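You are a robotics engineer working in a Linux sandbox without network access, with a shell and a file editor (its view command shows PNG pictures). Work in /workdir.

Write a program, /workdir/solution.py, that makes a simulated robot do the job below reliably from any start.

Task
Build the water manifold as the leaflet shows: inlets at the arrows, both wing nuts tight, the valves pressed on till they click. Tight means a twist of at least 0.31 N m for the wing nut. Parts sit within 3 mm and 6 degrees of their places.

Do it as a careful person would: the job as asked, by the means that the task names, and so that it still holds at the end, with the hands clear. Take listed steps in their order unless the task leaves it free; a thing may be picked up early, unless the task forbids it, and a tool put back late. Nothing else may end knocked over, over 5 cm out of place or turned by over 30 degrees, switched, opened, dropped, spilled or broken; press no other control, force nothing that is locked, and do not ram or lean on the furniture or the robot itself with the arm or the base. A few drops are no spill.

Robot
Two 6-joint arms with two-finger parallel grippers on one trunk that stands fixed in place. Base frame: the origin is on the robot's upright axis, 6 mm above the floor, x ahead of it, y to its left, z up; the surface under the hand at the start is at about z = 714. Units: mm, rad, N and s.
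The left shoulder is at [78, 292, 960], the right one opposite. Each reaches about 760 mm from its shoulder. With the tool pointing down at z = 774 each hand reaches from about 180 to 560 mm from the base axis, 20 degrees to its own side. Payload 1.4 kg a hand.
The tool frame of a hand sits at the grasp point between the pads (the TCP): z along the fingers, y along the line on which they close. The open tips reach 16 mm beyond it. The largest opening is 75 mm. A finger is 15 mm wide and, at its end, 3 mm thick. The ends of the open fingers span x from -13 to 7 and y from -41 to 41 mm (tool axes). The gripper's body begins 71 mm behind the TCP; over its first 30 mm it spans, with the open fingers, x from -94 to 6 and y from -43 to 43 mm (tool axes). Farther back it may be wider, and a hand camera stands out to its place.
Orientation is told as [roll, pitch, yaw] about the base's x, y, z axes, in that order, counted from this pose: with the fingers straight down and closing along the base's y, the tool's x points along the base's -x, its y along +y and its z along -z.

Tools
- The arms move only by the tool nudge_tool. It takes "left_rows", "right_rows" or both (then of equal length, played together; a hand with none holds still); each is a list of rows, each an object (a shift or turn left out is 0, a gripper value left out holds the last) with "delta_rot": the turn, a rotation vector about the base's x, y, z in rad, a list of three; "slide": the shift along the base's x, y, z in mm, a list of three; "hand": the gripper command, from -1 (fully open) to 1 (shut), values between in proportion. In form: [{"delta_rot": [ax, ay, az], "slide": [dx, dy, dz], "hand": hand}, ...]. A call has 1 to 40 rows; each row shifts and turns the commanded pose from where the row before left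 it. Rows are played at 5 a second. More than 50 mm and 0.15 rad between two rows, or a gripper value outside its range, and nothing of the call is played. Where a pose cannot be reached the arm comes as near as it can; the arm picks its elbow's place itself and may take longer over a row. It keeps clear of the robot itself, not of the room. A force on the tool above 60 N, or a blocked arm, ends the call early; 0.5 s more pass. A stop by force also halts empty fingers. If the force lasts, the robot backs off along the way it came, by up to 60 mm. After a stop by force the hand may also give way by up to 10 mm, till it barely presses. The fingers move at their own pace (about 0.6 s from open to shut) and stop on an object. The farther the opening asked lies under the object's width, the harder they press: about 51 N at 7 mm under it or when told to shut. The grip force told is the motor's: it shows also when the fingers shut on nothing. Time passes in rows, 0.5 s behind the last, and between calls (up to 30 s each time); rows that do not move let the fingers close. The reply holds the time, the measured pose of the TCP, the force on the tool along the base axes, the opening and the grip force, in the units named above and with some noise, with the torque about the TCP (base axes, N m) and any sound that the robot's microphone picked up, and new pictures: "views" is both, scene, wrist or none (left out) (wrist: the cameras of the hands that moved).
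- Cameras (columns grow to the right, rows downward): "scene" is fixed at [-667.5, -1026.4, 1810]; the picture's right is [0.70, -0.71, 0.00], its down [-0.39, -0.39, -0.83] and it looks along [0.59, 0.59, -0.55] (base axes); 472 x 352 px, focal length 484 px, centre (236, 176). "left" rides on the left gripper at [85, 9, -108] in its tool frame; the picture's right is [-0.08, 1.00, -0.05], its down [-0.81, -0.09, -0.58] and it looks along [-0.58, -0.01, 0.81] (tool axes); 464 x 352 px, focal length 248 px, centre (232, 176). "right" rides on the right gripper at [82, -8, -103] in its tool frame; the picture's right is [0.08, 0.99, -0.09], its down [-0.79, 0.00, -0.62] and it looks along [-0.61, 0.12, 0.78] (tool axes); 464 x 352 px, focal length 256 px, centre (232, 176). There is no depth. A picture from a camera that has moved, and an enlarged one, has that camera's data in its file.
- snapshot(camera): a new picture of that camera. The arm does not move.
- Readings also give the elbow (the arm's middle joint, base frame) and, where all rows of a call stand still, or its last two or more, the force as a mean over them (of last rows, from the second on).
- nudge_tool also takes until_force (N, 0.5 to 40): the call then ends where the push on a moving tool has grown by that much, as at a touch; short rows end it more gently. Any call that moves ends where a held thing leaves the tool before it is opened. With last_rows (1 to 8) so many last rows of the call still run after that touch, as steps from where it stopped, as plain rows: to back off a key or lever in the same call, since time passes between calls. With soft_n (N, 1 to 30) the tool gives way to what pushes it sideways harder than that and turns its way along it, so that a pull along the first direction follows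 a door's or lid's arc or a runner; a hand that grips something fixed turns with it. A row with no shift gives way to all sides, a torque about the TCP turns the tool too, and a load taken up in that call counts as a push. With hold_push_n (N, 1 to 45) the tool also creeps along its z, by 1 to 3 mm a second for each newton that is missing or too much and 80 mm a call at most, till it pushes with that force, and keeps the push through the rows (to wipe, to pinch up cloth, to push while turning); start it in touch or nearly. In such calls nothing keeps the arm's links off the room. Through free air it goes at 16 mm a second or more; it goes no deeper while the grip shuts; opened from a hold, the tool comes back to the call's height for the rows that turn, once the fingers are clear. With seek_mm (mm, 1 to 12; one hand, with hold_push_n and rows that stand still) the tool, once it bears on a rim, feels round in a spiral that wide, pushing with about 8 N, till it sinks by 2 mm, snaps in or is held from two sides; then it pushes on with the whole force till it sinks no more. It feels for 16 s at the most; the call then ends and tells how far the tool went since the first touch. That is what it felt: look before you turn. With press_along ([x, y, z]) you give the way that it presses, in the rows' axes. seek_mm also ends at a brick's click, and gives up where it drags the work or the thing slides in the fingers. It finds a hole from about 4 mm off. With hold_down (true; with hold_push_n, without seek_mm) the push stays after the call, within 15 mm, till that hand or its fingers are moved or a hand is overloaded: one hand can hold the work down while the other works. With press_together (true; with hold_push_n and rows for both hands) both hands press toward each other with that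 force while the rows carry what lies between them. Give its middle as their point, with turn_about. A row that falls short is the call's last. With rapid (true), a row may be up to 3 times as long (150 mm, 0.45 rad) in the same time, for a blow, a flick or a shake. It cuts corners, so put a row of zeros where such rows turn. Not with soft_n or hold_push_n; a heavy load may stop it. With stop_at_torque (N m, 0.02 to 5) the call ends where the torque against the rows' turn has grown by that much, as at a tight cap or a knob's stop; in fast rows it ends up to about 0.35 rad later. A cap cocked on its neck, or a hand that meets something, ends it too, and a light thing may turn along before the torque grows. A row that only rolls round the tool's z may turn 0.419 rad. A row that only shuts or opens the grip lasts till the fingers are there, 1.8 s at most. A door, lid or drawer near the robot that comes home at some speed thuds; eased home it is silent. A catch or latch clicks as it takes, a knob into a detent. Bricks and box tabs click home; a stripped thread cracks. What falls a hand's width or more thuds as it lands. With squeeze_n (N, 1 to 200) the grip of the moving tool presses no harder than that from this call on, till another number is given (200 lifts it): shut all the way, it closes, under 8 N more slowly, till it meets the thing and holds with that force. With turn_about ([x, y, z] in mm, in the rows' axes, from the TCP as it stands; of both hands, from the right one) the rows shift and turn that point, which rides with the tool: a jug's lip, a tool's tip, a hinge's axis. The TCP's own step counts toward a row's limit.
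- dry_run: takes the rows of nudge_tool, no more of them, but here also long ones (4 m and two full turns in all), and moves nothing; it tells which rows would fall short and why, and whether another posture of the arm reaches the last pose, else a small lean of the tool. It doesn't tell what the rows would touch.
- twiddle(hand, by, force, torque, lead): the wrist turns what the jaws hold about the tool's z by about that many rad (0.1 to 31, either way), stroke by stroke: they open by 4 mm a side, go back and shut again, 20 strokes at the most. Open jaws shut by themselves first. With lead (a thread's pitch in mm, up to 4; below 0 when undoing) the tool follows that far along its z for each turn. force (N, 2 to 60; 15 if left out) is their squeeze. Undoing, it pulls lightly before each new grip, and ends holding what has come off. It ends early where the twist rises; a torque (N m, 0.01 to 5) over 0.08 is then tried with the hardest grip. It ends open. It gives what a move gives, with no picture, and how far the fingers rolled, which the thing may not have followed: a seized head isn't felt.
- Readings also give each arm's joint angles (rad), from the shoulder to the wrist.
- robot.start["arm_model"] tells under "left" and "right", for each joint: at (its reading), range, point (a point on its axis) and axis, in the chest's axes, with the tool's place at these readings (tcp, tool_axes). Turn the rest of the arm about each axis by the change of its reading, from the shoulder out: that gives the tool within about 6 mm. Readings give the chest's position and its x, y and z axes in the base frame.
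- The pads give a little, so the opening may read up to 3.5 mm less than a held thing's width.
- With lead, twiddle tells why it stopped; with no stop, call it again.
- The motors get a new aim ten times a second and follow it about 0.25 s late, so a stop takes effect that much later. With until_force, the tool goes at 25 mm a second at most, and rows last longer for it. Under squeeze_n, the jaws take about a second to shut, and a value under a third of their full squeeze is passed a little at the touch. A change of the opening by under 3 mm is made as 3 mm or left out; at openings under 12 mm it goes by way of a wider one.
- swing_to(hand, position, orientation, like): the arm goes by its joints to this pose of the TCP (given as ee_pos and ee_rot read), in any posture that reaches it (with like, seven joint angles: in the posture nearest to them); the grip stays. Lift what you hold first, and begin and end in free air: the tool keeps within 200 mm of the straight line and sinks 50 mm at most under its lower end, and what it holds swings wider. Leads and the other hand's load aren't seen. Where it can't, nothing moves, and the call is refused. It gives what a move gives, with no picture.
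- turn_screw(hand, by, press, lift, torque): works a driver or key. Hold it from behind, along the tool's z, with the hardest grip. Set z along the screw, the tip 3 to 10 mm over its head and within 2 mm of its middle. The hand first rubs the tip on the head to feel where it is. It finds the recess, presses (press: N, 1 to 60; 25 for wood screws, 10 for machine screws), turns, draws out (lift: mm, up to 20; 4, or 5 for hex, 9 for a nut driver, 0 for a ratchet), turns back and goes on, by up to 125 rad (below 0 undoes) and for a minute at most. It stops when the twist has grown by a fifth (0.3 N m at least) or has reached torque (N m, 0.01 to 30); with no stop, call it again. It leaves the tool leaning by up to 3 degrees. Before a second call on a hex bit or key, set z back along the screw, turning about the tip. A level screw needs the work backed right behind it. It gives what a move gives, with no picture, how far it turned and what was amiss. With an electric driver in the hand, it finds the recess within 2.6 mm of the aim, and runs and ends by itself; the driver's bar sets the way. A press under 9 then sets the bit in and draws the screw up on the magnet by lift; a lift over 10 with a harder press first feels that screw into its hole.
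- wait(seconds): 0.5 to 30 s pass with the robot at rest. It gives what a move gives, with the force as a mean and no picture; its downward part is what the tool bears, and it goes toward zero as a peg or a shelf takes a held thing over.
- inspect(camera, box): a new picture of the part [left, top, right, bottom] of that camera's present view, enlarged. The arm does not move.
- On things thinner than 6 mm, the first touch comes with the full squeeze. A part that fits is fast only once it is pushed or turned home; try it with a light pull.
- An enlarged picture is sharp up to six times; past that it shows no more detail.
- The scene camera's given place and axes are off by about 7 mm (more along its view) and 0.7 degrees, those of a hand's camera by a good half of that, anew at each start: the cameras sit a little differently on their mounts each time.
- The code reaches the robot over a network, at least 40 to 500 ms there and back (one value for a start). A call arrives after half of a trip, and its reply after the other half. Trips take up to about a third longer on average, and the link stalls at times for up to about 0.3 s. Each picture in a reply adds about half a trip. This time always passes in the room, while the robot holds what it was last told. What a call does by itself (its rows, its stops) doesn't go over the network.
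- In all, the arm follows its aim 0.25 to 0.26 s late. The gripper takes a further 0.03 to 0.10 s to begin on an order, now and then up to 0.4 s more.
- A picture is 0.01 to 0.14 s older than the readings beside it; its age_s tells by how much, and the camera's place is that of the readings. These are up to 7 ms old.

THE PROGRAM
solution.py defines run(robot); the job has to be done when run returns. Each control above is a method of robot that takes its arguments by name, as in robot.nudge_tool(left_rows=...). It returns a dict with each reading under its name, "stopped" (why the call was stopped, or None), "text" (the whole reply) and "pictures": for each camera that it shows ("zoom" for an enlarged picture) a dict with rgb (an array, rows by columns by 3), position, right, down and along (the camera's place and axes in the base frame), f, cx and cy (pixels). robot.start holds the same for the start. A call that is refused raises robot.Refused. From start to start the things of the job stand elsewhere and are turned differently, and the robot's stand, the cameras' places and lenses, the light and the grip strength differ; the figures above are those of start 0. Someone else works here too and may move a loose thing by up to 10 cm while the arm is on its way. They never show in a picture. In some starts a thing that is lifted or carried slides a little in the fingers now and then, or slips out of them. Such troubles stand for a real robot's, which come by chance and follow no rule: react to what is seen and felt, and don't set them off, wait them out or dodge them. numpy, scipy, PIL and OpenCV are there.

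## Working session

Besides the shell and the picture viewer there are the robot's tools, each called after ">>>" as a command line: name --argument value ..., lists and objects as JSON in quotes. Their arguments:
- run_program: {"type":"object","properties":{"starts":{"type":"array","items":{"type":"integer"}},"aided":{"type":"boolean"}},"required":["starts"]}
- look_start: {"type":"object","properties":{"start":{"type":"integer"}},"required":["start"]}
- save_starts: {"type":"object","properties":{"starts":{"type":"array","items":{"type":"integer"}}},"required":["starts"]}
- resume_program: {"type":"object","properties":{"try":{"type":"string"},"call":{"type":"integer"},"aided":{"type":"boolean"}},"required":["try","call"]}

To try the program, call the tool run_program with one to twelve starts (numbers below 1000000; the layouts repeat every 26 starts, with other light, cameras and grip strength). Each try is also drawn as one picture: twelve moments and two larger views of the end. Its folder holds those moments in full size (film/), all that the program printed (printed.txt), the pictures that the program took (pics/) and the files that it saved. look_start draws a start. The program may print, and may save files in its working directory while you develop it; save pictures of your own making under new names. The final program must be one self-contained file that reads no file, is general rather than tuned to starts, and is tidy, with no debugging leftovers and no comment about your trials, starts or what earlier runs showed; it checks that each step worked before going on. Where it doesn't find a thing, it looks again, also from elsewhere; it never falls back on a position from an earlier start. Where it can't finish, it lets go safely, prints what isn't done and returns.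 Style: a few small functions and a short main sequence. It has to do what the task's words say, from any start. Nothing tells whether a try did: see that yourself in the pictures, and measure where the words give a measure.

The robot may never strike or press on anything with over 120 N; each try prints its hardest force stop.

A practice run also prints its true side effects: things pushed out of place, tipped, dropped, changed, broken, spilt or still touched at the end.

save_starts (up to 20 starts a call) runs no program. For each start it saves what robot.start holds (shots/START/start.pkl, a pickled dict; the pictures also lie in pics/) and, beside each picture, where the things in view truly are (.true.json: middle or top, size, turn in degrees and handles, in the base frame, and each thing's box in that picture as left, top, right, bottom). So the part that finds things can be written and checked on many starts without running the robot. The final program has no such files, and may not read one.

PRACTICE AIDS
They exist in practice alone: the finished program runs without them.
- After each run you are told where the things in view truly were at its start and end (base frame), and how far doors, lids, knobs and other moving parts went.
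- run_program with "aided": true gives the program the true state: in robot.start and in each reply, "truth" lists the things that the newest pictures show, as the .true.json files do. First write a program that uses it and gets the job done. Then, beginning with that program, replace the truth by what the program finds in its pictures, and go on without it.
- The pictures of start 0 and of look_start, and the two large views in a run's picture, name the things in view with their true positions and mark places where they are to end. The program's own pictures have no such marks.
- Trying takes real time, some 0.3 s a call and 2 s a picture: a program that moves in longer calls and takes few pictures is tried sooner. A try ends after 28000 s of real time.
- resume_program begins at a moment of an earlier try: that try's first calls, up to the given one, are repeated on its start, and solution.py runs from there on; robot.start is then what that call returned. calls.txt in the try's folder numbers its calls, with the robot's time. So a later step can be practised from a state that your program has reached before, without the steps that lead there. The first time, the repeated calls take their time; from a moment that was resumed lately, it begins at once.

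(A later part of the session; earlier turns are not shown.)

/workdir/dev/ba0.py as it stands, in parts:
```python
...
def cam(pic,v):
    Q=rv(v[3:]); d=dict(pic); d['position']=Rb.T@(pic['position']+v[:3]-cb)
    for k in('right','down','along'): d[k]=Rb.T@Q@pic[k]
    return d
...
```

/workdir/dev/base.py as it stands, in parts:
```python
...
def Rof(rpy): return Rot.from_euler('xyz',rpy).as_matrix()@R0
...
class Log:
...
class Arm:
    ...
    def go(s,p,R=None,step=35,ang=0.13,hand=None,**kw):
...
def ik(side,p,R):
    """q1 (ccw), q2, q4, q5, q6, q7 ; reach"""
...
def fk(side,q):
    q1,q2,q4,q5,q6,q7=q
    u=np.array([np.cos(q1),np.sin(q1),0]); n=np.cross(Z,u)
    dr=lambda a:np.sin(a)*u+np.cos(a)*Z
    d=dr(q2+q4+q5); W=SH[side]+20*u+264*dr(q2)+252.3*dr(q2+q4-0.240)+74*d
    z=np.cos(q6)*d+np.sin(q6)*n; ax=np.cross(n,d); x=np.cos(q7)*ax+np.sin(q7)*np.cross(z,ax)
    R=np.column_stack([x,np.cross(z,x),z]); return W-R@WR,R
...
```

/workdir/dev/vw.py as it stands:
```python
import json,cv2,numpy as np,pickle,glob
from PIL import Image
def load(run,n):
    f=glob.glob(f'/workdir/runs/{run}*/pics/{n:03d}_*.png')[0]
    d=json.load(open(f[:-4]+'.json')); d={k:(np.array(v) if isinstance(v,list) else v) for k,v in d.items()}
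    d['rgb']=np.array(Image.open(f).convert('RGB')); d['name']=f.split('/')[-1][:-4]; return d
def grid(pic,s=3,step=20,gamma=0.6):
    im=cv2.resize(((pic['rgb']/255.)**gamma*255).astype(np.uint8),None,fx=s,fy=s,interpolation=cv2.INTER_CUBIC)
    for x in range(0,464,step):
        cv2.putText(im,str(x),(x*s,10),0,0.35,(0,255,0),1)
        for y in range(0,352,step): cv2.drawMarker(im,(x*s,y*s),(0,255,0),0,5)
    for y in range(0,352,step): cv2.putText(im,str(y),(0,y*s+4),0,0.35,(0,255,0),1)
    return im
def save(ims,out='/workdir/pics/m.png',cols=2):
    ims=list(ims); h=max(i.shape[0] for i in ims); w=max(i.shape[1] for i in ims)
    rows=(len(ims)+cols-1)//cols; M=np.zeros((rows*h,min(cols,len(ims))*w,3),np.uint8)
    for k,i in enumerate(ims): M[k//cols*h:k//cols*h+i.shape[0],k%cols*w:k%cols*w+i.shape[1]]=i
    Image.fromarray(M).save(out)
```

View /workdir/pics/m.png

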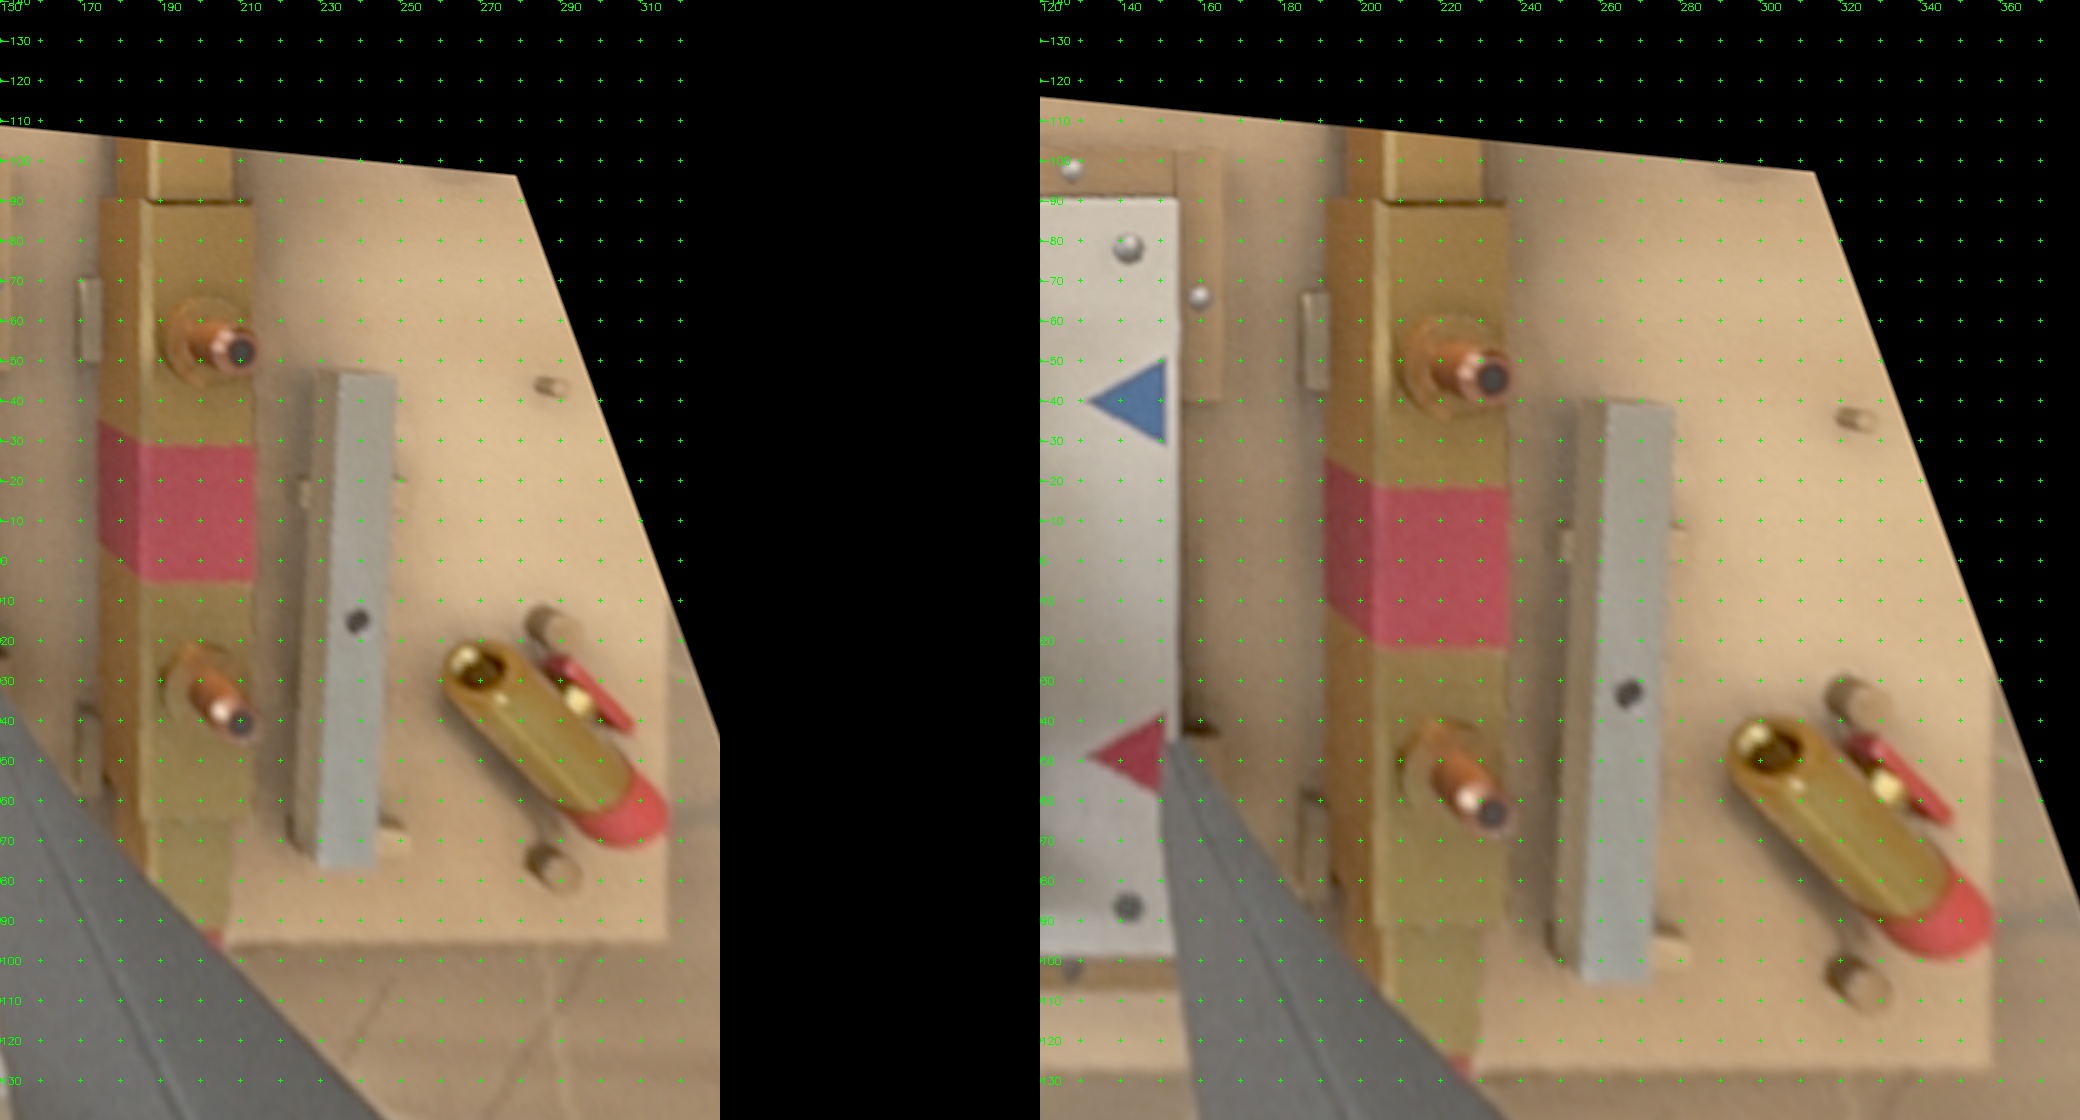

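View /workdir/pics/m1.png

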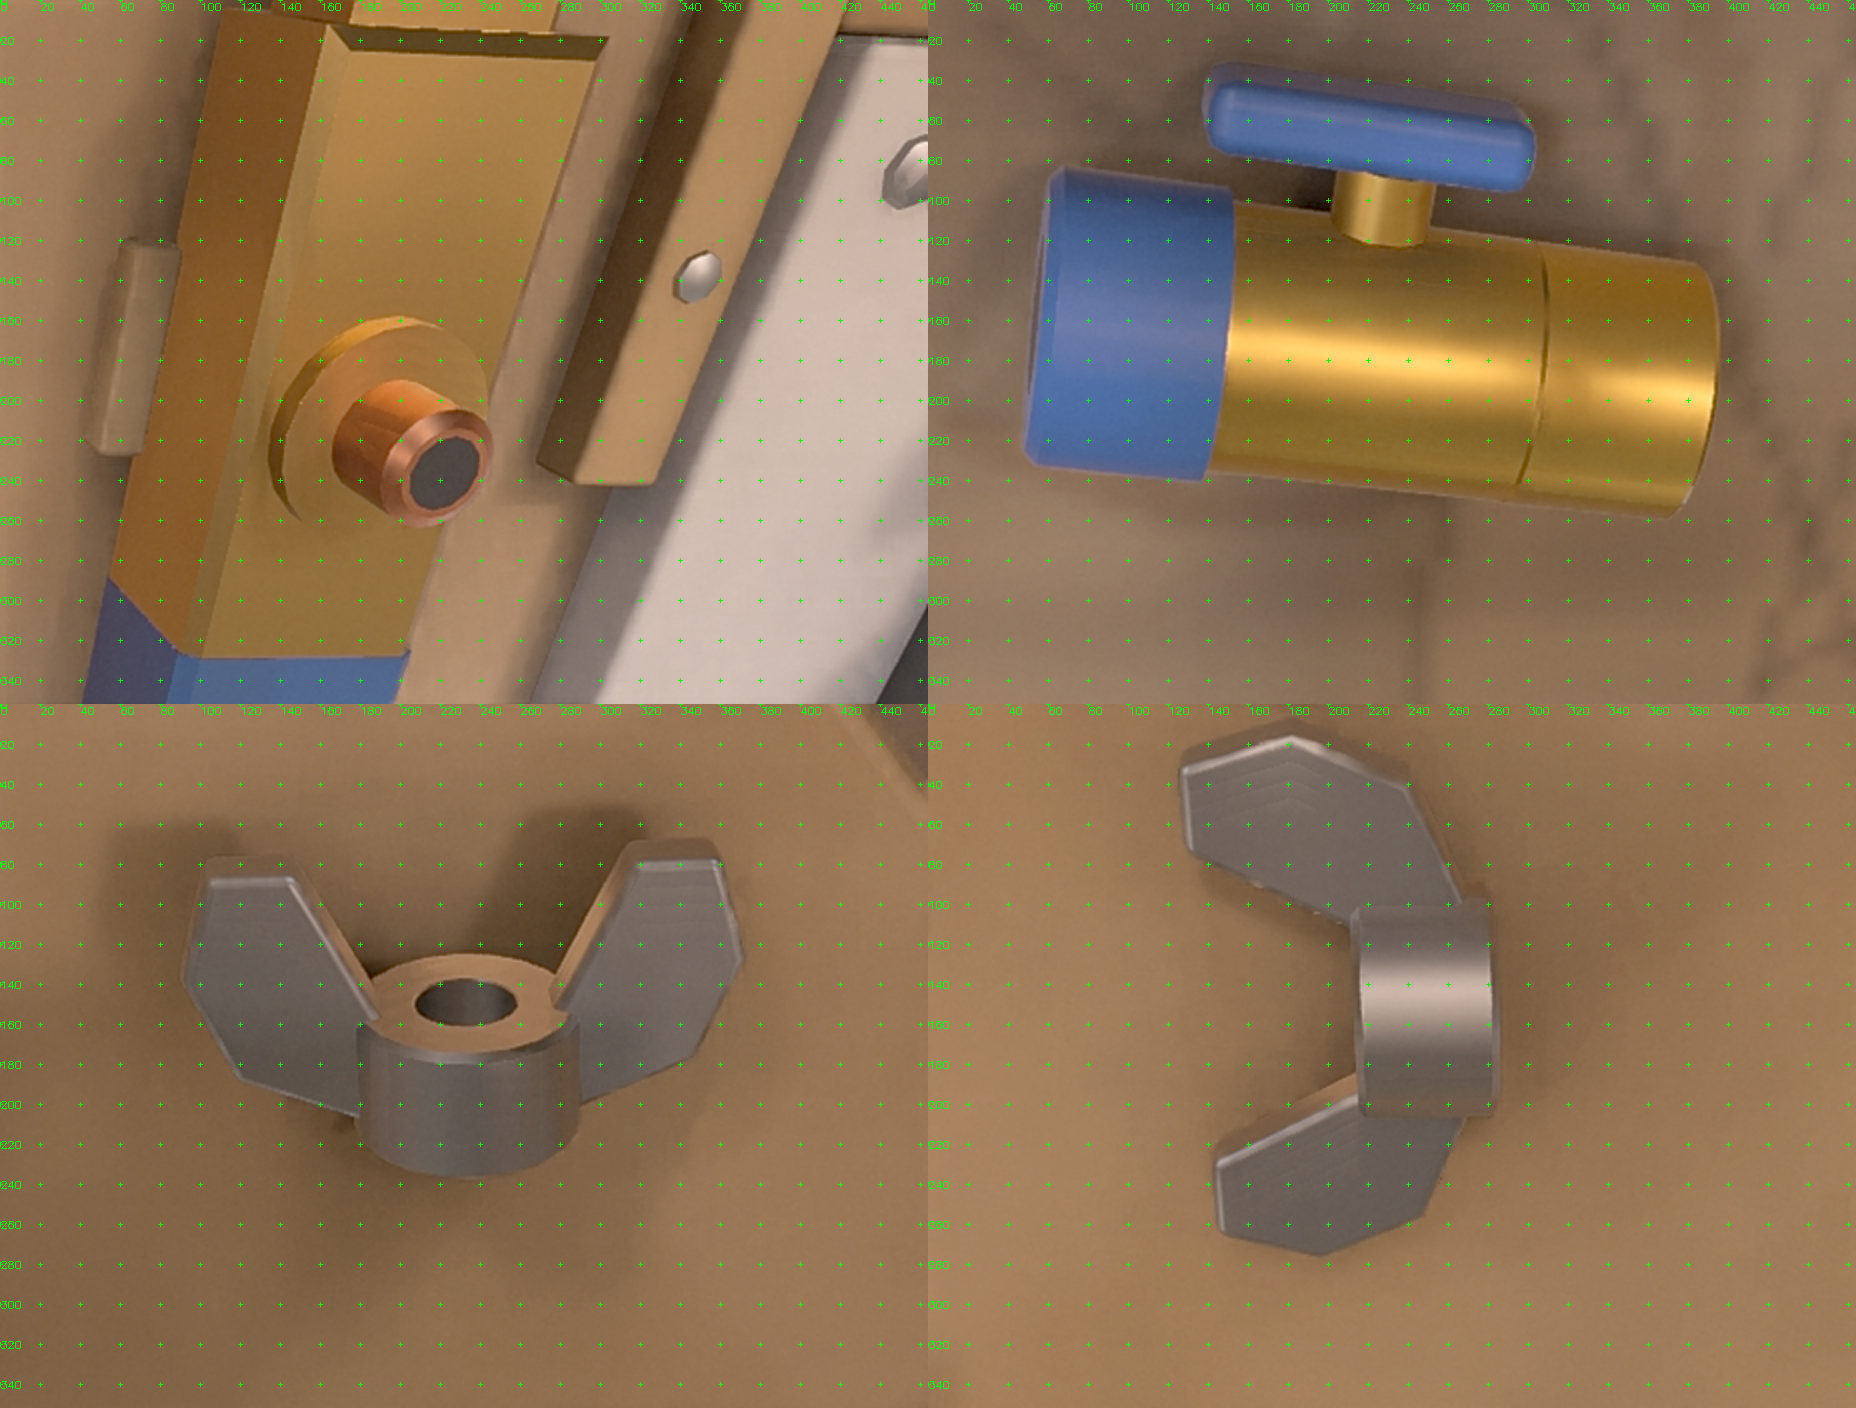

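```bash
mkdir -p /workdir/src; cd /workdir/src; cat > a_geom.py <<'E'
import itertools

import cv2
import numpy as np
from scipy.spatial import ConvexHull
from scipy.spatial.transform import Rotation

X, Y, Z = np.eye(3)
rad = np.radians


# ---------------------------------------------------------------- poses (4 x 4 matrices, mm)

def unit(v):
    return v / np.maximum(np.linalg.norm(v, axis=-1, keepdims=True), 1e-12)


def pose(position=(0, 0, 0), turn=(0, 0, 0)):
    """A pose from a position and a rotation (vector or matrix)."""
    T, turn = np.eye(4), np.asarray(turn, float)
    T[:3, :3] = turn if turn.ndim == 2 else cv2.Rodrigues(turn)[0]
    T[:3, 3] = position
    return T


def spin(axis, degrees):
    return pose(turn=axis * rad(degrees))


def inv(T):
    return pose(-T[:3, 3] @ T[:3, :3], T[:3, :3].T)


def carry(T, points):
    return np.asarray(points, float) @ T[:3, :3].T + T[:3, 3]


def moved(T, step):
    """T shifted by step[:3] and turned about its own origin by step[3:], in the outer axes."""
    return pose(T[:3, 3] + step[:3], pose(turn=step[3:])[:3, :3] @ T[:3, :3])


def between(A, B):
    """The step that moves A to B."""
    return np.r_[B[:3, 3] - A[:3, 3], Rotation.from_matrix(B[:3, :3] @ A[:3, :3].T).as_rotvec()]


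def gap(A, B):
    """Distance (mm) and angle (degrees) between two poses."""
    step = between(A, B)
    return np.linalg.norm(step[:3]), np.degrees(np.linalg.norm(step[3:]))


# ---------------------------------------------------------------- shapes made of convex solids

def box(x, y, z):
    return np.array(list(itertools.product(x, y, z)), float)


def lathe(profile, x=0, y=0, sides=24):
    """Corners of an upright round solid; profile lists (radius, z)."""
    a = (np.arange(sides) + 0.5) * 2 * np.pi / sides
    return np.vstack([np.c_[x + r * np.cos(a), y + r * np.sin(a), np.full(sides, z)] for r, z in profile])


def both(value):
    return -value, value


class Shape:
    """Convex solids, each a (material, corners) pair, with points strung along their edges."""

    def __init__(self, solids, spacing):
        self.solids, samples = [], []
        for material, corners in solids:
            hull = ConvexHull(corners)
            planes = hull.equations[np.unique(hull.equations.round(4) + 0.0, axis=0, return_index=True)[1]]
            middle = (corners.min(0) + corners.max(0)) / 2
            self.solids.append((material, planes, middle, np.linalg.norm(corners - middle, axis=1).max()))
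            for face, k in itertools.product(range(len(hull.simplices)), range(3)):
                other = hull.neighbors[face, k]
                n1, n2 = hull.equations[face, :3], hull.equations[other, :3]
                if other > face and n1 @ n2 < 0.9999:
                    a, b = corners[np.delete(hull.simplices[face], k)]
                    count = int(np.linalg.norm(b - a) / spacing) + 1
                    samples += [np.r_[a + (b - a) * (i + 0.5) / count, unit(b - a), n1, n2] for i in range(count)]
        self.points, self.tangents, self.face1, self.face2 = np.split(np.array(samples), 4, axis=1)

    def hit(self, T, eye, rays):
        """Distance and material of the first solid on each unit ray from eye."""
        eye, rays = carry(inv(T), eye), rays @ T[:3, :3]
        depth, found = np.full(len(rays), np.inf), np.zeros(len(rays), int)
        for material, planes, middle, radius in self.solids:
            offset = middle - eye
            near = np.flatnonzero(offset @ offset - (rays @ offset) ** 2 < radius ** 2)
            slope = rays[near] @ planes[:, :3].T + 1e-12
            t = -(planes[:, :3] @ eye + planes[:, 3]) / slope
            enter, leave = np.where(slope < 0, t, 0).max(1), np.where(slope > 0, t, np.inf).min(1)
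            first = (enter < leave) & (enter < depth[near])
            depth[near[first]], found[near[first]] = enter[first], material
        return depth, found

    def clearance(self, T, points):
        """Distance of each point from the shape, below zero inside; underrated beyond edges."""
        points = carry(inv(T), points)
        out = np.full(len(points), 30.0)
        for _, planes, middle, radius in self.solids:
            near = np.flatnonzero(((points - middle) ** 2).sum(1) < (radius + 30) ** 2)
            out[near] = np.minimum(out[near], (points[near] @ planes[:, :3].T + planes[:, 3]).max(1))
        return out
E
cat > c_fit.py <<'E'


# ---------------------------------------------------------------- fitting shapes to pictures

class View:
    """A picture with its camera's pose and its colour gradients."""

    def __init__(self, picture, camera):
        self.rgb, self.camera = picture["rgb"], camera
        self.f, self.centre = picture["f"], np.array([picture["cx"], picture["cy"]]) - 0.5
        self.size = np.array(self.rgb.shape[1::-1])
        r, g, b = cv2.split(np.log(cv2.GaussianBlur(self.rgb.astype(np.float32), (0, 0), 0.8) + 25))
        self.tones = cv2.merge([(r + g + b) / 3, 1.5 * (r - g), 1.5 * (b - (r + g) / 2)])
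        self.slopes = [cv2.Sobel(self.tones, -1, dx, 1 - dx, scale=1 / 8) for dx in (1, 0)]

    def project(self, points):
        local = carry(inv(self.camera), points)
        return self.centre + self.f * local[..., :2] / np.maximum(local[..., 2:], 1)

    def rays(self, pixels):
        flat = (np.asarray(pixels, float) - self.centre) / self.f
        return unit(np.concatenate([flat, np.ones_like(flat[..., :1])], -1)) @ self.camera[:3, :3].T

    def shows(self, pixels, margin=3):
        return ((pixels > margin) & (pixels < self.size - 1 - margin)).all(-1)

    def edge_strength(self, pixels, normals):
        """Contrast across the normals (n, 2) at the pixels (n, k, 2)."""
        gx, gy = (sample(slope, pixels) for slope in self.slopes)
        nx, ny = normals[:, None, :1], normals[:, None, 1:]
        across, along = (np.linalg.norm(g, axis=-1) for g in (gx * nx + gy * ny, gy * nx - gx * ny))
        return np.maximum(across - 0.7 * along, 0)


def sample(image, pixels):
    return cv2.remap(image, pixels.astype(np.float32), None, cv2.INTER_LINEAR)


def first_hit(scene, eye, rays):
    depths, materials = zip(*[shape.hit(T, eye, rays) for shape, T in scene])
    return np.min(depths, 0), np.choose(np.argmin(depths, 0), materials)


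def outline(view, shape, T, others=()):
    """Edge points of the shape that the view shows with different materials on their two sides."""
    eye, scene = view.camera[:3, 3], [(shape, T), *others]
    sight = carry(inv(T), eye) - shape.points
    front1, front2 = (shape.face1 * sight).sum(1) > 0, (shape.face2 * sight).sum(1) > 0
    crease = front1 & front2 & ((shape.face1 * shape.face2).sum(1) < 0.8)
    index = np.flatnonzero((front1 != front2) | crease)
    index = index[view.shows(view.project(carry(T, shape.points[index])))]
    points = carry(T, shape.points[index])
    pixels, distance = view.project(points), np.linalg.norm(points - eye, axis=1)
    along = view.project(points + 0.1 * shape.tangents[index] @ T[:3, :3].T) - pixels
    normals = unit(along[:, ::-1] * [1, -1])
    depth, material = first_hit(scene, eye, view.rays(np.vstack([pixels + k * normals for k in (-1.2, 0, 1.2)])))
    depth, material = depth.reshape(3, -1), material.reshape(3, -1)
    keep = (material[0] != material[2]) & (depth[1] > distance - 0.6) & (depth.min(0) > distance - 12)
    keep &= (material != VAGUE).all(0) & (np.linalg.norm(along, axis=1) > 0.02 * view.f / distance)
    return index[keep], pixels[keep], normals[keep]


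def nearest_edges(view, pixels, normals, reach):
    """Offset along each normal to the most likely edge, and how far that edge can be trusted."""
    steps = np.arange(-np.ceil(reach) - 1, np.ceil(reach) + 2)
    strength = view.edge_strength(pixels[:, None] + steps[:, None] * normals[:, None], normals)
    inner = strength[:, 1:-1]
    peaks = np.where((inner >= strength[:, :-2]) & (inner >= strength[:, 2:]), inner, 0)
    rows, best = np.arange(len(pixels)), np.argmax(np.sqrt(peaks) * np.exp(-0.5 * (steps[1:-1] / reach) ** 2), 1)
    a, b, c = (strength[rows, best + k] for k in range(3))
    offset = steps[best + 1] + np.clip(0.5 * (a - c) / np.minimum(a - 2 * b + c, -1e-6), -0.5, 0.5)
    return offset, np.clip((peaks[rows, best] - 0.012) / 0.05, 0, 1)


def fit(views, shape, T, others=(), spread=(10, 0.1), reaches=(8, 5, 3, 2), known=None):
    """Refine the pose T so that the shape's outline lies on the edges in the views.

    Returns the pose, the share of the outline that met an edge, and the pose's information matrix.
    """
    start = T
    known = np.diag(np.repeat(np.array(spread, float) ** -2, 3)) if known is None else known
    for reach in reaches:
        found = []
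        for view in views:
            index, pixels, normals = outline(view, shape, T, others)
            if len(index):
                offset, trust = nearest_edges(view, pixels, normals, reach)
                found.append((view, shape.points[index], normals, (pixels * normals).sum(1) + offset, trust))
        if not found:
            return T, 0.0, known
        trust = np.concatenate([f[4] for f in found])
        for scale in (reach, reach / 2, reach / 3, reach / 3):
            error, jacobian = map(np.concatenate, zip(*[edge_errors(T, *f[:4]) for f in found]))
            weight = 0.2 * trust / (1 + (error / scale) ** 2) ** 2
            information = jacobian.T * weight @ jacobian + known
            T = moved(T, np.linalg.solve(information, jacobian.T * weight @ error + known @ between(T, start)))
    return T, float(np.mean(np.sqrt(trust) * (np.abs(error) < 1.2))), information


def edge_errors(T, view, points, normals, seen):
    """Pixel errors across the edges, and how a step of the pose T changes them."""
    points = carry(T, points)
    local = carry(inv(view.camera), points)
    flat = (local[:, :2] / local[:, 2:] * normals).sum(1)
    slope = np.c_[normals, -flat] * view.f / local[:, 2:] @ view.camera[:3, :3].T
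    return seen - view.f * flat - normals @ view.centre, np.c_[slope, np.cross(points - T[:3, 3], slope)]


def slide(view, shape, T, reach, others=(), step=1):
    """Shift T across the view by up to reach pixels to where its outline meets most edges."""
    index, pixels, normals = outline(view, shape, T, others)
    if len(index) < 10:
        return T, 0.0
    every = len(index) // 300 + 1
    shifts = np.mgrid[-reach:reach + 1:step, -reach:reach + 1:step].reshape(2, -1).T
    score = np.sqrt(np.minimum(view.edge_strength(pixels[::every, None] + shifts, normals[::every]), 0.1) / 0.1).mean(0)
    depth = carry(inv(view.camera), carry(T, shape.points[index]))[:, 2].mean()
    return pose(view.camera[:3, :2] @ shifts[score.argmax()] * depth / view.f) @ T, float(score.max())
E
cd ../dev; cat > eng.py <<'E'
import sys
src=''.join(open('/workdir/src/'+f).read() for f in ('a_geom.py','c_fit.py'))
exec(compile(src,'core','exec'))
from vw import *
np.set_printoptions(precision=2,suppress=True,linewidth=170)
WOOD,WHITE,BLACK,STEEL,RED,BLUE,BRASS,COPPER,VAGUE,FINGER=range(1,11)
def camera_of(p):
    U,_,Vt=np.linalg.svd(np.column_stack([p['right'],p['down'],p['along']])); return pose(p['position'],U@Vt)
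def getview(run,n):
    p=load(run,n); v=View(p,camera_of(p)); v.name=p['name']; return v
def draw(view,items,s=2,others=(),gamma=0.7,r=3):
    im=cv2.resize(((view.rgb/255.)**gamma*255).astype(np.uint8),None,fx=s,fy=s,interpolation=cv2.INTER_CUBIC)
    for k,(sh,T) in enumerate(items):
        idx,px,nm=outline(view,sh,T,[o for j,o in enumerate(items) if j!=k]+list(others))
        if not len(idx): continue
        off,tr=nearest_edges(view,px,nm,r)
        for p,o,t in zip(px,off,tr):
            c=(0,255,0) if abs(o)<1.2 and t>0.2 else (255,0,255)
            cv2.circle(im,tuple(np.round(((p+0.5)*s-0.5)*16).astype(int)),14,c,-1,cv2.LINE_AA,4)
    cv2.putText(im,getattr(view,'name',''),(3,12),0,0.45,(255,255,0),1)
    return im
def pfit(make,P,free,groups,others=lambda g:(),spacing=3,reaches=(8,5,3,2,2),verbose=True):
    """groups: list of [views,T]; fit params + poses"""
    P=dict(P)
    for reach in reaches:
        base=make(P); sh=Shape(base,spacing)
        # sample provenance by nearest edge pair
        prov=[]
        for si,(m,c) in enumerate(base):
            hull=ConvexHull(c)
            for face,k in itertools.product(range(len(hull.simplices)),range(3)):
                o=hull.neighbors[face,k]
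                if o>face and hull.equations[face,:3]@hull.equations[o,:3]<0.9999:
                    i,j=np.delete(hull.simplices[face],k); n=int(np.linalg.norm(c[j]-c[i])/spacing)+1
                    prov+=[(si,i,j,(t+.5)/n) for t in range(n)]
        offs=np.cumsum([0]+[len(c) for m,c in base]); prov=np.array(prov)
        I=(offs[prov[:,0].astype(int)]+prov[:,1]).astype(int);J=(offs[prov[:,0].astype(int)]+prov[:,2]).astype(int);F=prov[:,3:]
        def pts(P):
            V=np.vstack([c for m,c in make(P)]); return V[I]*(1-F)+V[J]*F
        p0=pts(P); dP=np.stack([(pts({**P,k:P[k]+1e-3})-p0)/1e-3 for k in free],-1)
        obs=[]
        for gi,(views,T) in enumerate(groups):
            for v in views:
                idx,px,nm=outline(v,sh,T,others(gi))
                if len(idx)<3: continue
                off,tr=nearest_edges(v,px,nm,reach); obs.append((gi,v,idx,nm,(px*nm).sum(1)+off,tr))
        dp=np.zeros(len(free)); n=len(free)+6*len(groups)
        for scale in (reach,reach/2,reach/3,reach/3):
            H=np.diag(np.r_[np.full(len(free),0.3),np.tile([.01]*3+[30]*3,len(groups))]); g=np.zeros(n); E=[];TR=[]
            for gi,v,idx,nm,seen,tr in obs:
                T=groups[gi][1]; e,j=edge_errors(T,v,p0[idx]+dP[idx]@dp,nm,seen)
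                A=np.zeros((len(e),n)); A[:,:len(free)]=np.einsum('ni,nik->nk',j[:,:3]@T[:3,:3],dP[idx]); A[:,len(free)+6*gi:len(free)+6*gi+6]=j
                w=tr/(1+(e/scale)**2)**2; H+=A.T*w@A; g+=A.T*w@e; E.append(e);TR.append(tr)
            d=np.linalg.solve(H,g); dp+=d[:len(free)]
            for gi in range(len(groups)): groups[gi][1]=moved(groups[gi][1],d[len(free)+6*gi:][:6])
        for k,v in zip(free,dp): P[k]+=v
    sd=np.sqrt(np.diag(np.linalg.inv(H)))[:len(free)]
    E=np.concatenate(E);TR=np.concatenate(TR)
    if verbose: print(', '.join('%s=%.2f(%.2f)'%(k,P[k],s) for k,s in zip(free,sd)),'| inl %.2f med %.2f'%(np.mean((abs(E)<1.2)&(TR>.2)),np.median(abs(E[TR>.2]))))
    return P
E
cat > m_board.py <<'E'
from eng import *
PB=dict(t=10,lo=86,li=70,ly=75,sx=79,sy=139,sr=4,ax=42,aw=10,at=129,ab=147,ty=96,tb=42,tt=66,tr=3,bw=12,bx=68,fl=18,mx=30,px=54,pz=42,ez=52,ei=8.5,ex=57,jx=130,jy=360,ch=3)
def board(p):
    t=p['t']; S=[(WOOD,box(both(p['jx']),both(p['jy']),(-15,0))),(WHITE,box(both(90),both(150),(0,t)))]
    for s,col in((-1,BLUE),(1,RED)):
        S.append((col,box((s*p['li'],s*p['lo']),both(p['ly']),(t-1,t+.05))))
        S.append((col,np.array([(x,y,z) for x,y in((s*p['ax'],p['at']),(s*p['ax']-p['aw'],p['ab']),(s*p['ax']+p['aw'],p['ab'])) for z in(t-1,t+.05)])))
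        y=s*p['ty']; w=(y-p['bw'],y+p['bw'])
        S.append((BLACK,box(both(p['bx']),w,(t,p['fl']))))
        c=p['ch']
        S.append((BLACK,np.vstack([box(both(p['mx']),w,(t,p['tb']-c)),box(both(p['mx']-c),(w[0]+c,w[1]-c),(p['tb'],))])))
        S.append((STEEL,lathe([(p['tr'],p['tb']-1),(p['tr'],p['tt']-.6),(p['tr']-.6,p['tt'])],0,y,16)))
        for u in(-1,1):
            S.append((STEEL,lathe([(p['sr'],t-1),(p['sr'],t+.3)],u*p['sx'],s*p['sy'],8)))
            S.append((BLACK,box((u*p['px'],u*p['bx']),w,(t,p['pz']))))
            for k in(-1,1): S.append((BLACK,box((u*p['ex'],u*p['bx']),(y+k*p['ei'],y+k*p['bw']),(p['pz']-1,p['ez']))))
            S.append((WOOD,box((u*90,u*102),(s*112,s*162),(0,8)))); S.append((WOOD,box((u*46,u*102),(s*150,s*162),(0,8))))
    return S
def fingers(tool,o=75):
    out=[]
    for s in(-1,1):
        out.append((VAGUE,np.vstack([box((-17,11),(s*(o/2-3),s*(o/2+7)),(19,)),box((-70,14),(s*(o/2-3),s*(o/2+30)),(-70,))])))
    out.append((VAGUE,box((-96,12),(-70,70),(-68,-100))))
    return Shape(out,50),tool
def toolpose(run,n,side):
    import base
    for k in range(n,-1,-1):
        f=glob.glob(f'/workdir/runs/{run}*/log/{k:04d}.pkl'); o=pickle.load(open(f[0],'rb'))[2]
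        if side+'_ee_pos' in o: return pose(o[side+'_ee_pos'],base.Rof(o[side+'_ee_rot']))
if __name__=='__main__':
    sets=[('right',10,11,12,13),('right',15,16,17,18),('right',21,22,23,24),('right',3,),('left',50,51,52,53),('right',26,27)]
    sh=Shape(board(PB),4); G=[];O=[]
    for s in sets:
        vs=[getview('006',n) for n in s[1:]]; T=pose((409,-32,729),Z*rad(2)); o=[fingers(toolpose('006',s[1],s[0]))]
        T,sc=slide(vs[0],sh,T,30,o); T,q,_=fit(vs[:1],sh,T,o,(30,.1),(10,8,5,3,2)); print(s,sc,q,between(pose((409,-32,729),Z*rad(2)),T)*[1,1,1,57,57,57])
        G.append([vs,T]);O.append(o)
    P=pfit(board,PB,[k for k in PB if k not in('ch',)],G,lambda g:O[g],reaches=(12,10,8,6,4,3,2))
    sh=Shape(board(P),3)
    save([draw(v,[(sh,T)],1.5 and 2,O[i]) for i,(vs,T) in enumerate(G) for v in vs if v.name[:3] in('010','012','017','022')])
    pickle.dump([(s,T) for s,(v,T) in zip(sets,G)],open('boardT.pkl','wb'))
E
time python3 m_board.py
```

```text
('right', 10, 11, 12, 13) 0.5975762225449037 0.8251326727567788 [-8.02  0.16  3.94 -0.98  1.62  1.23]
('right', 15, 16, 17, 18) 0.6131497263990738 0.7297021002969497 [-7.11 -0.15  4.   -1.06  1.71  1.29]
('right', 21, 22, 23, 24) 0.8266999003369397 0.6999351952663052 [-8.09 -0.55  0.41 -0.35  0.95  0.89]
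('right', 3) 0.7447161461724553 0.6298099885681339 [-4.12 -2.35  3.4  -1.43  2.06  0.44]
('left', 50, 51, 52, 53) 0.5204943809690543 0.4903242971494132 [ -5.42 -11.46   6.52   0.37   1.97  -1.2 ]
('right', 26, 27) 0.6767462625522068 0.6689580076236717 [-14.06  -1.29   4.36   0.25   2.2    1.87]
t=12.39(0.25), lo=85.85(0.05), li=70.53(0.03), ly=74.89(0.07), sx=78.15(0.06), sy=138.33(0.06), sr=3.92(0.04), ax=42.11(0.07), aw=10.31(0.17), at=127.99(0.26), ab=146.73(0.13), ty=95.38(0.02), tb=44.21(0.26), tt=65.84(0.27), tr=3.13(0.03), bw=11.85(0.02), bx=67.88(0.03), fl=22.81(0.27), mx=30.43(0.05), px=54.23(0.09), pz=43.96(0.28), ez=52.77(0.27), ei=11.85(0.05), ex=57.51(0.10), jx=127.59(0.21), jy=360.10(0.43) | inl 0.90 med 0.25
real	0m4.963s
user	0m5.476s
sys	0m0.456s
```

View /workdir/pics/m.png

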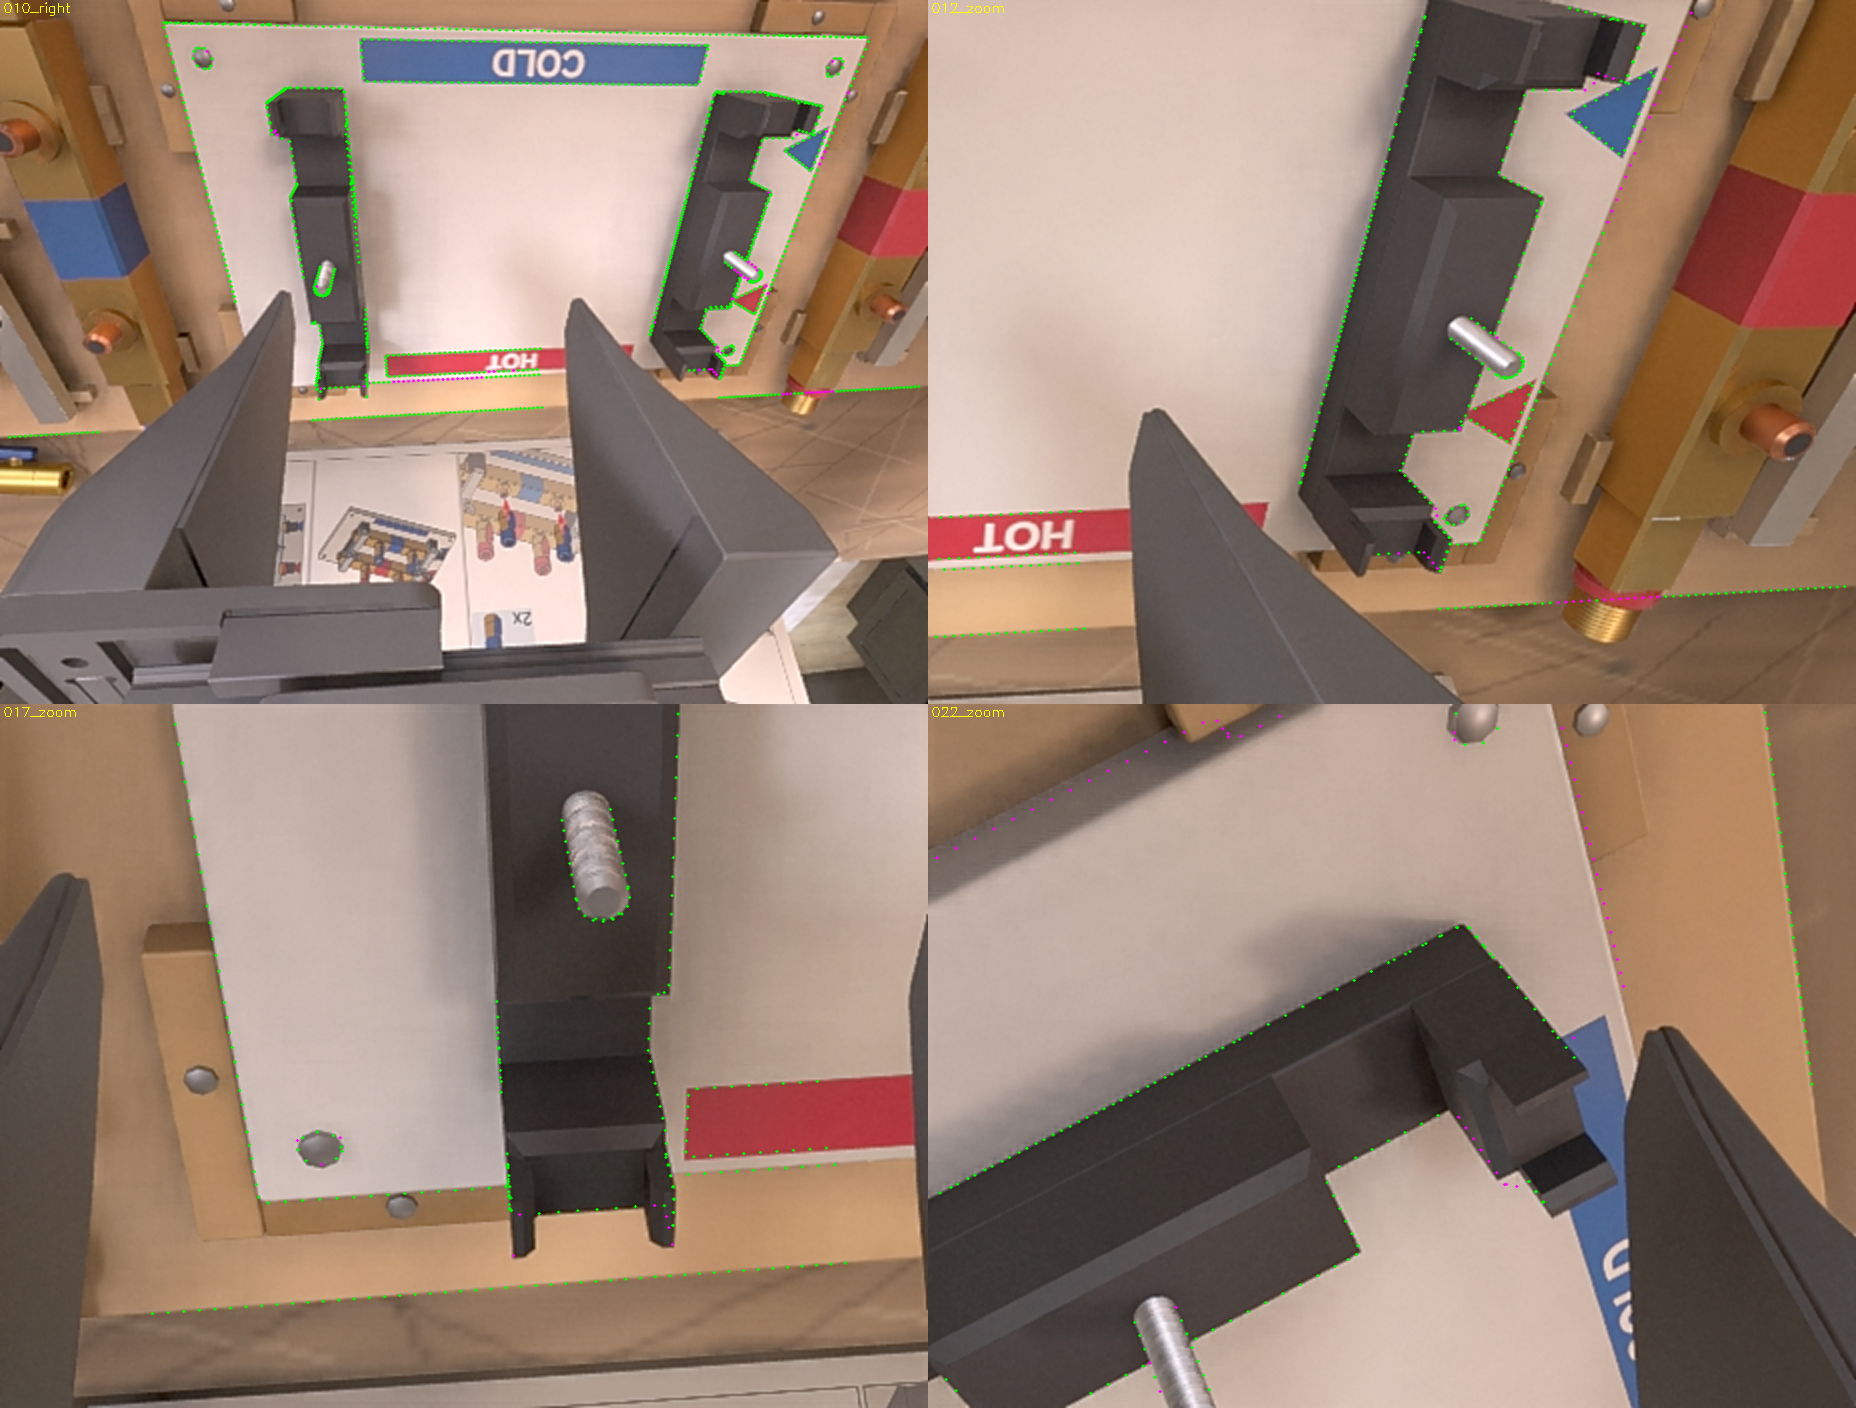

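```bash
cd /workdir; cat > solution.py <<'E'
import sys; sys.path.insert(0,'/workdir/dev')
from base import *
def run(robot):
    rb=Log(robot); L=Arm(rb,'left'); R=Arm(rb,'right')
    L.go([300,330,950],Rof([0,0,0]))
    p=np.array([340,-100,880.]); R.go(p,Rof([0,0,0])); rb.wait(seconds=2)
    q0,_=ik('right',p,R.R); rec=[]
    for j in range(6):
        amp=[.02,.02,.02,.05,.05,.05][j]
        for k in [1,2,3,4,3,2,1,0,-1,-2,-3,-4,-3,-2,-1,0]:
            q=q0.copy(); q[j]+=amp*k/4*1.5; pp,RR=fk('right',q)
            r=R.go(pp,RR); a=np.array(r['right_joint angles']); qa=ik('right',*R.pose())[0]
            r=R.go(pp,RR,views='wrist' if k%2==0 else 'none')
            rec.append((j,q,qa,ik('right',*R.pose())[0],rb.n-1,r['right_contact_force'],r['right_ft_torque']))
    pickle.dump(rec,open('rec.pkl','wb'))
E
```

```text
(no output)
```

>>> run_program --starts '[0]'

```text
start 0: the program ran to its end; ended at 156 s after 195 calls; force stops 0; side effects: none; picture: runs/007_start0/film.png
truly, at the start (base frame, mm): red manifold bar middle [402.0, 173.0, 752.0], turned -178.0 degrees; blue manifold bar middle [415.0, -237.0, 752.0], turned -178.0 degrees; clamp strap middle [426.0, 224.0, 742.0], turned 89.0 degrees; clamp strap middle [455.0, -297.0, 742.0], turned 93.0 degrees; wing nut middle [288.0, 261.0, 736.0], turned -115.0 degrees; wing nut middle [318.0, -321.0, 736.0], turned -37.0 degrees; red valve middle [340.0, 351.0, 724.0], turned -89.0 degrees; red valve middle [457.0, 287.0, 739.0], turned 144.0 degrees; blue valve middle [472.0, -338.0, 756.0], turned -80.0 degrees; blue valve middle [583.0, -347.0, 724.0], turned -16.0 degrees; manifold backboard middle [409.0, -32.0, 763.0], turned -88.0 degrees; manifold job board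 middle [409.0, -32.0, 726.0], turned -88.0 degrees; work light middle [158.0, -712.0, 882.0], turned -42.0 degrees
truly, at the end (base frame, mm): red manifold bar middle [402.0, 173.0, 752.0], turned -178.0 degrees; blue manifold bar middle [415.0, -237.0, 752.0], turned -178.0 degrees; clamp strap middle [426.0, 224.0, 742.0], turned 89.0 degrees; clamp strap middle [455.0, -297.0, 742.0], turned 93.0 degrees; wing nut middle [288.0, 261.0, 736.0], turned -115.0 degrees; wing nut middle [318.0, -321.0, 736.0], turned -37.0 degrees; red valve middle [340.0, 351.0, 724.0], turned -89.0 degrees; red valve middle [457.0, 287.0, 739.0], turned 144.0 degrees; blue valve middle [472.0, -338.0, 756.0], turned -80.0 degrees; blue valve middle [583.0, -347.0, 724.0], turned -16.0 degrees; manifold backboard middle [409.0, -32.0, 763.0], turned -88.0 degrees; manifold job board middle [409.0, -32.0, 726.0], turned -88.0 degrees; manifold leaflet middle [674.0, -54.0, 846.0], turned -89.0 degrees
 0.92] F [1.6, -0.2, 0.0] None
right go [340.12 -96.7  880.  ] err [ 3.68 -1.3   0.8 ] [-0.07 -1.03  0.52] F [1.1, -0.2, 0.7] None
right go [340.07 -97.53 880.  ] err [ 3.83 -0.37  0.8 ] [-0.06 -1.03 -0.5 ] F [1.5, -0.3, 0.7] None
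right go [340.07 -97.53 880.  ] err [ 3.83 -0.37  0.8 ] [-0.06 -1.03 -0.5 ] F [1.3, 0.6, 0.2] None
right go [340.03 -98.35 880.  ] err [3.77 0.15 0.8 ] [-0.05 -1.03 -1.12] F [1.1, 1.5, 0.1] None
right go [340.03 -98.35 880.  ] err [3.77 0.05 0.8 ] [-0.05 -1.03 -1.06] F [2.1, 0.7, -0.2] None
right go [340.01 -99.18 880.  ] err [3.59 0.08 0.8 ] [-0.03 -0.97 -1.33] F [1.3, 0.9, 0.3] None
right go [340.01 -99.18 880.  ] err [ 3.59 -0.02  0.8 ] [-0.03 -1.03 -1.22] F [1.9, 0.1, 0.9] None
right go [ 340. -100.  880.] err [3.9 0.5 0.7] [-0.01 -0.97 -1.49] F [2.7, 0.9, 0.3] None
right go [ 340. -100.  880.] err [3.9 0.4 0.7] [-0.01 -0.97 -1.38] F [1.7, 1.1, 0.6] None
right go [ 340.01 -100.82  880.  ] err [3.79 0.32 0.9 ] [ 0.01 -1.03 -1.59] F [1.7, 0.3, 0.3] None
right go [ 340.01 -100.82  880.  ] err [3.79 0.02 0.9 ] [ 0.01 -1.03 -1.13] F [1.4, -0.3, 0.5] None
right go [ 340.03 -101.65  880.  ] err [3.37 0.25 0.9 ] [-0.09 -0.98 -1.46] F [1.4, -0.2, -0.3] None
right go [ 340.03 -101.65  880.  ] err [3.37 0.15 0.9 ] [-0.03 -0.98 -1.35] F [0.8, -0.3, 0.3] None
right go [ 340.07 -102.47  880.  ] err [3.53 0.17 1.  ] [-0.07 -0.98 -1.45] F [0.4, -0.5, 0.4] None
right go [ 340.07 -102.47  880.  ] err [ 3.53 -0.03  0.9 ] [-0.07 -0.98 -1.16] F [0.7, 1.8, -0.2] None
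right go [ 340.12 -103.3   880.  ] err [3.68 0.2  0.6 ] [-0.05 -1.04 -1.38] F [1.3, 0.1, 0.0] None
right go [ 340.12 -103.3   880.  ] err [3.68 0.1  0.6 ] [-0.05 -0.98 -1.32] F [1.0, 1.0, 0.0] None
right go [ 340.07 -102.47  880.  ] err [ 3.73 -0.73  0.6 ] [-0.06 -0.98 -0.3 ] F [1.4, 0.1, 0.7] None
right go [ 340.07 -102.47  880.  ] err [ 3.73 -0.73  0.6 ] [-0.06 -0.98 -0.3 ] F [1.1, 0.1, -0.3] None
right go [ 340.03 -101.65  880.  ] err [ 3.77 -1.45  0.6 ] [-0.07 -0.98  0.77] F [1.0, 0.6, 0.1] None
right go [ 340.03 -101.65  880.  ] err [ 3.77 -1.45  0.6 ] [-0.07 -0.98  0.77] F [0.5, 0.6, 0.6] None
right go [ 340.01 -100.82  880.  ] err [ 3.49 -1.48  0.6 ] [-0.09 -1.03  0.76] F [1.0, -0.3, -0.3] None
right go [ 340.01 -100.82  880.  ] err [ 3.49 -1.28  0.6 ] [-0.09 -0.98  0.53] F [0.2, 0.5, 0.1] None
right go [ 340. -100.  880.] err [ 3.7 -1.3  0.7] [-0.11 -0.97  0.69] F [1.8, 0.1, 1.2] None
right go [ 340. -100.  880.] err [ 3.7 -1.2  0.7] [-0.05 -1.03  0.52] F [2.3, 0.0, 0.2] None
```

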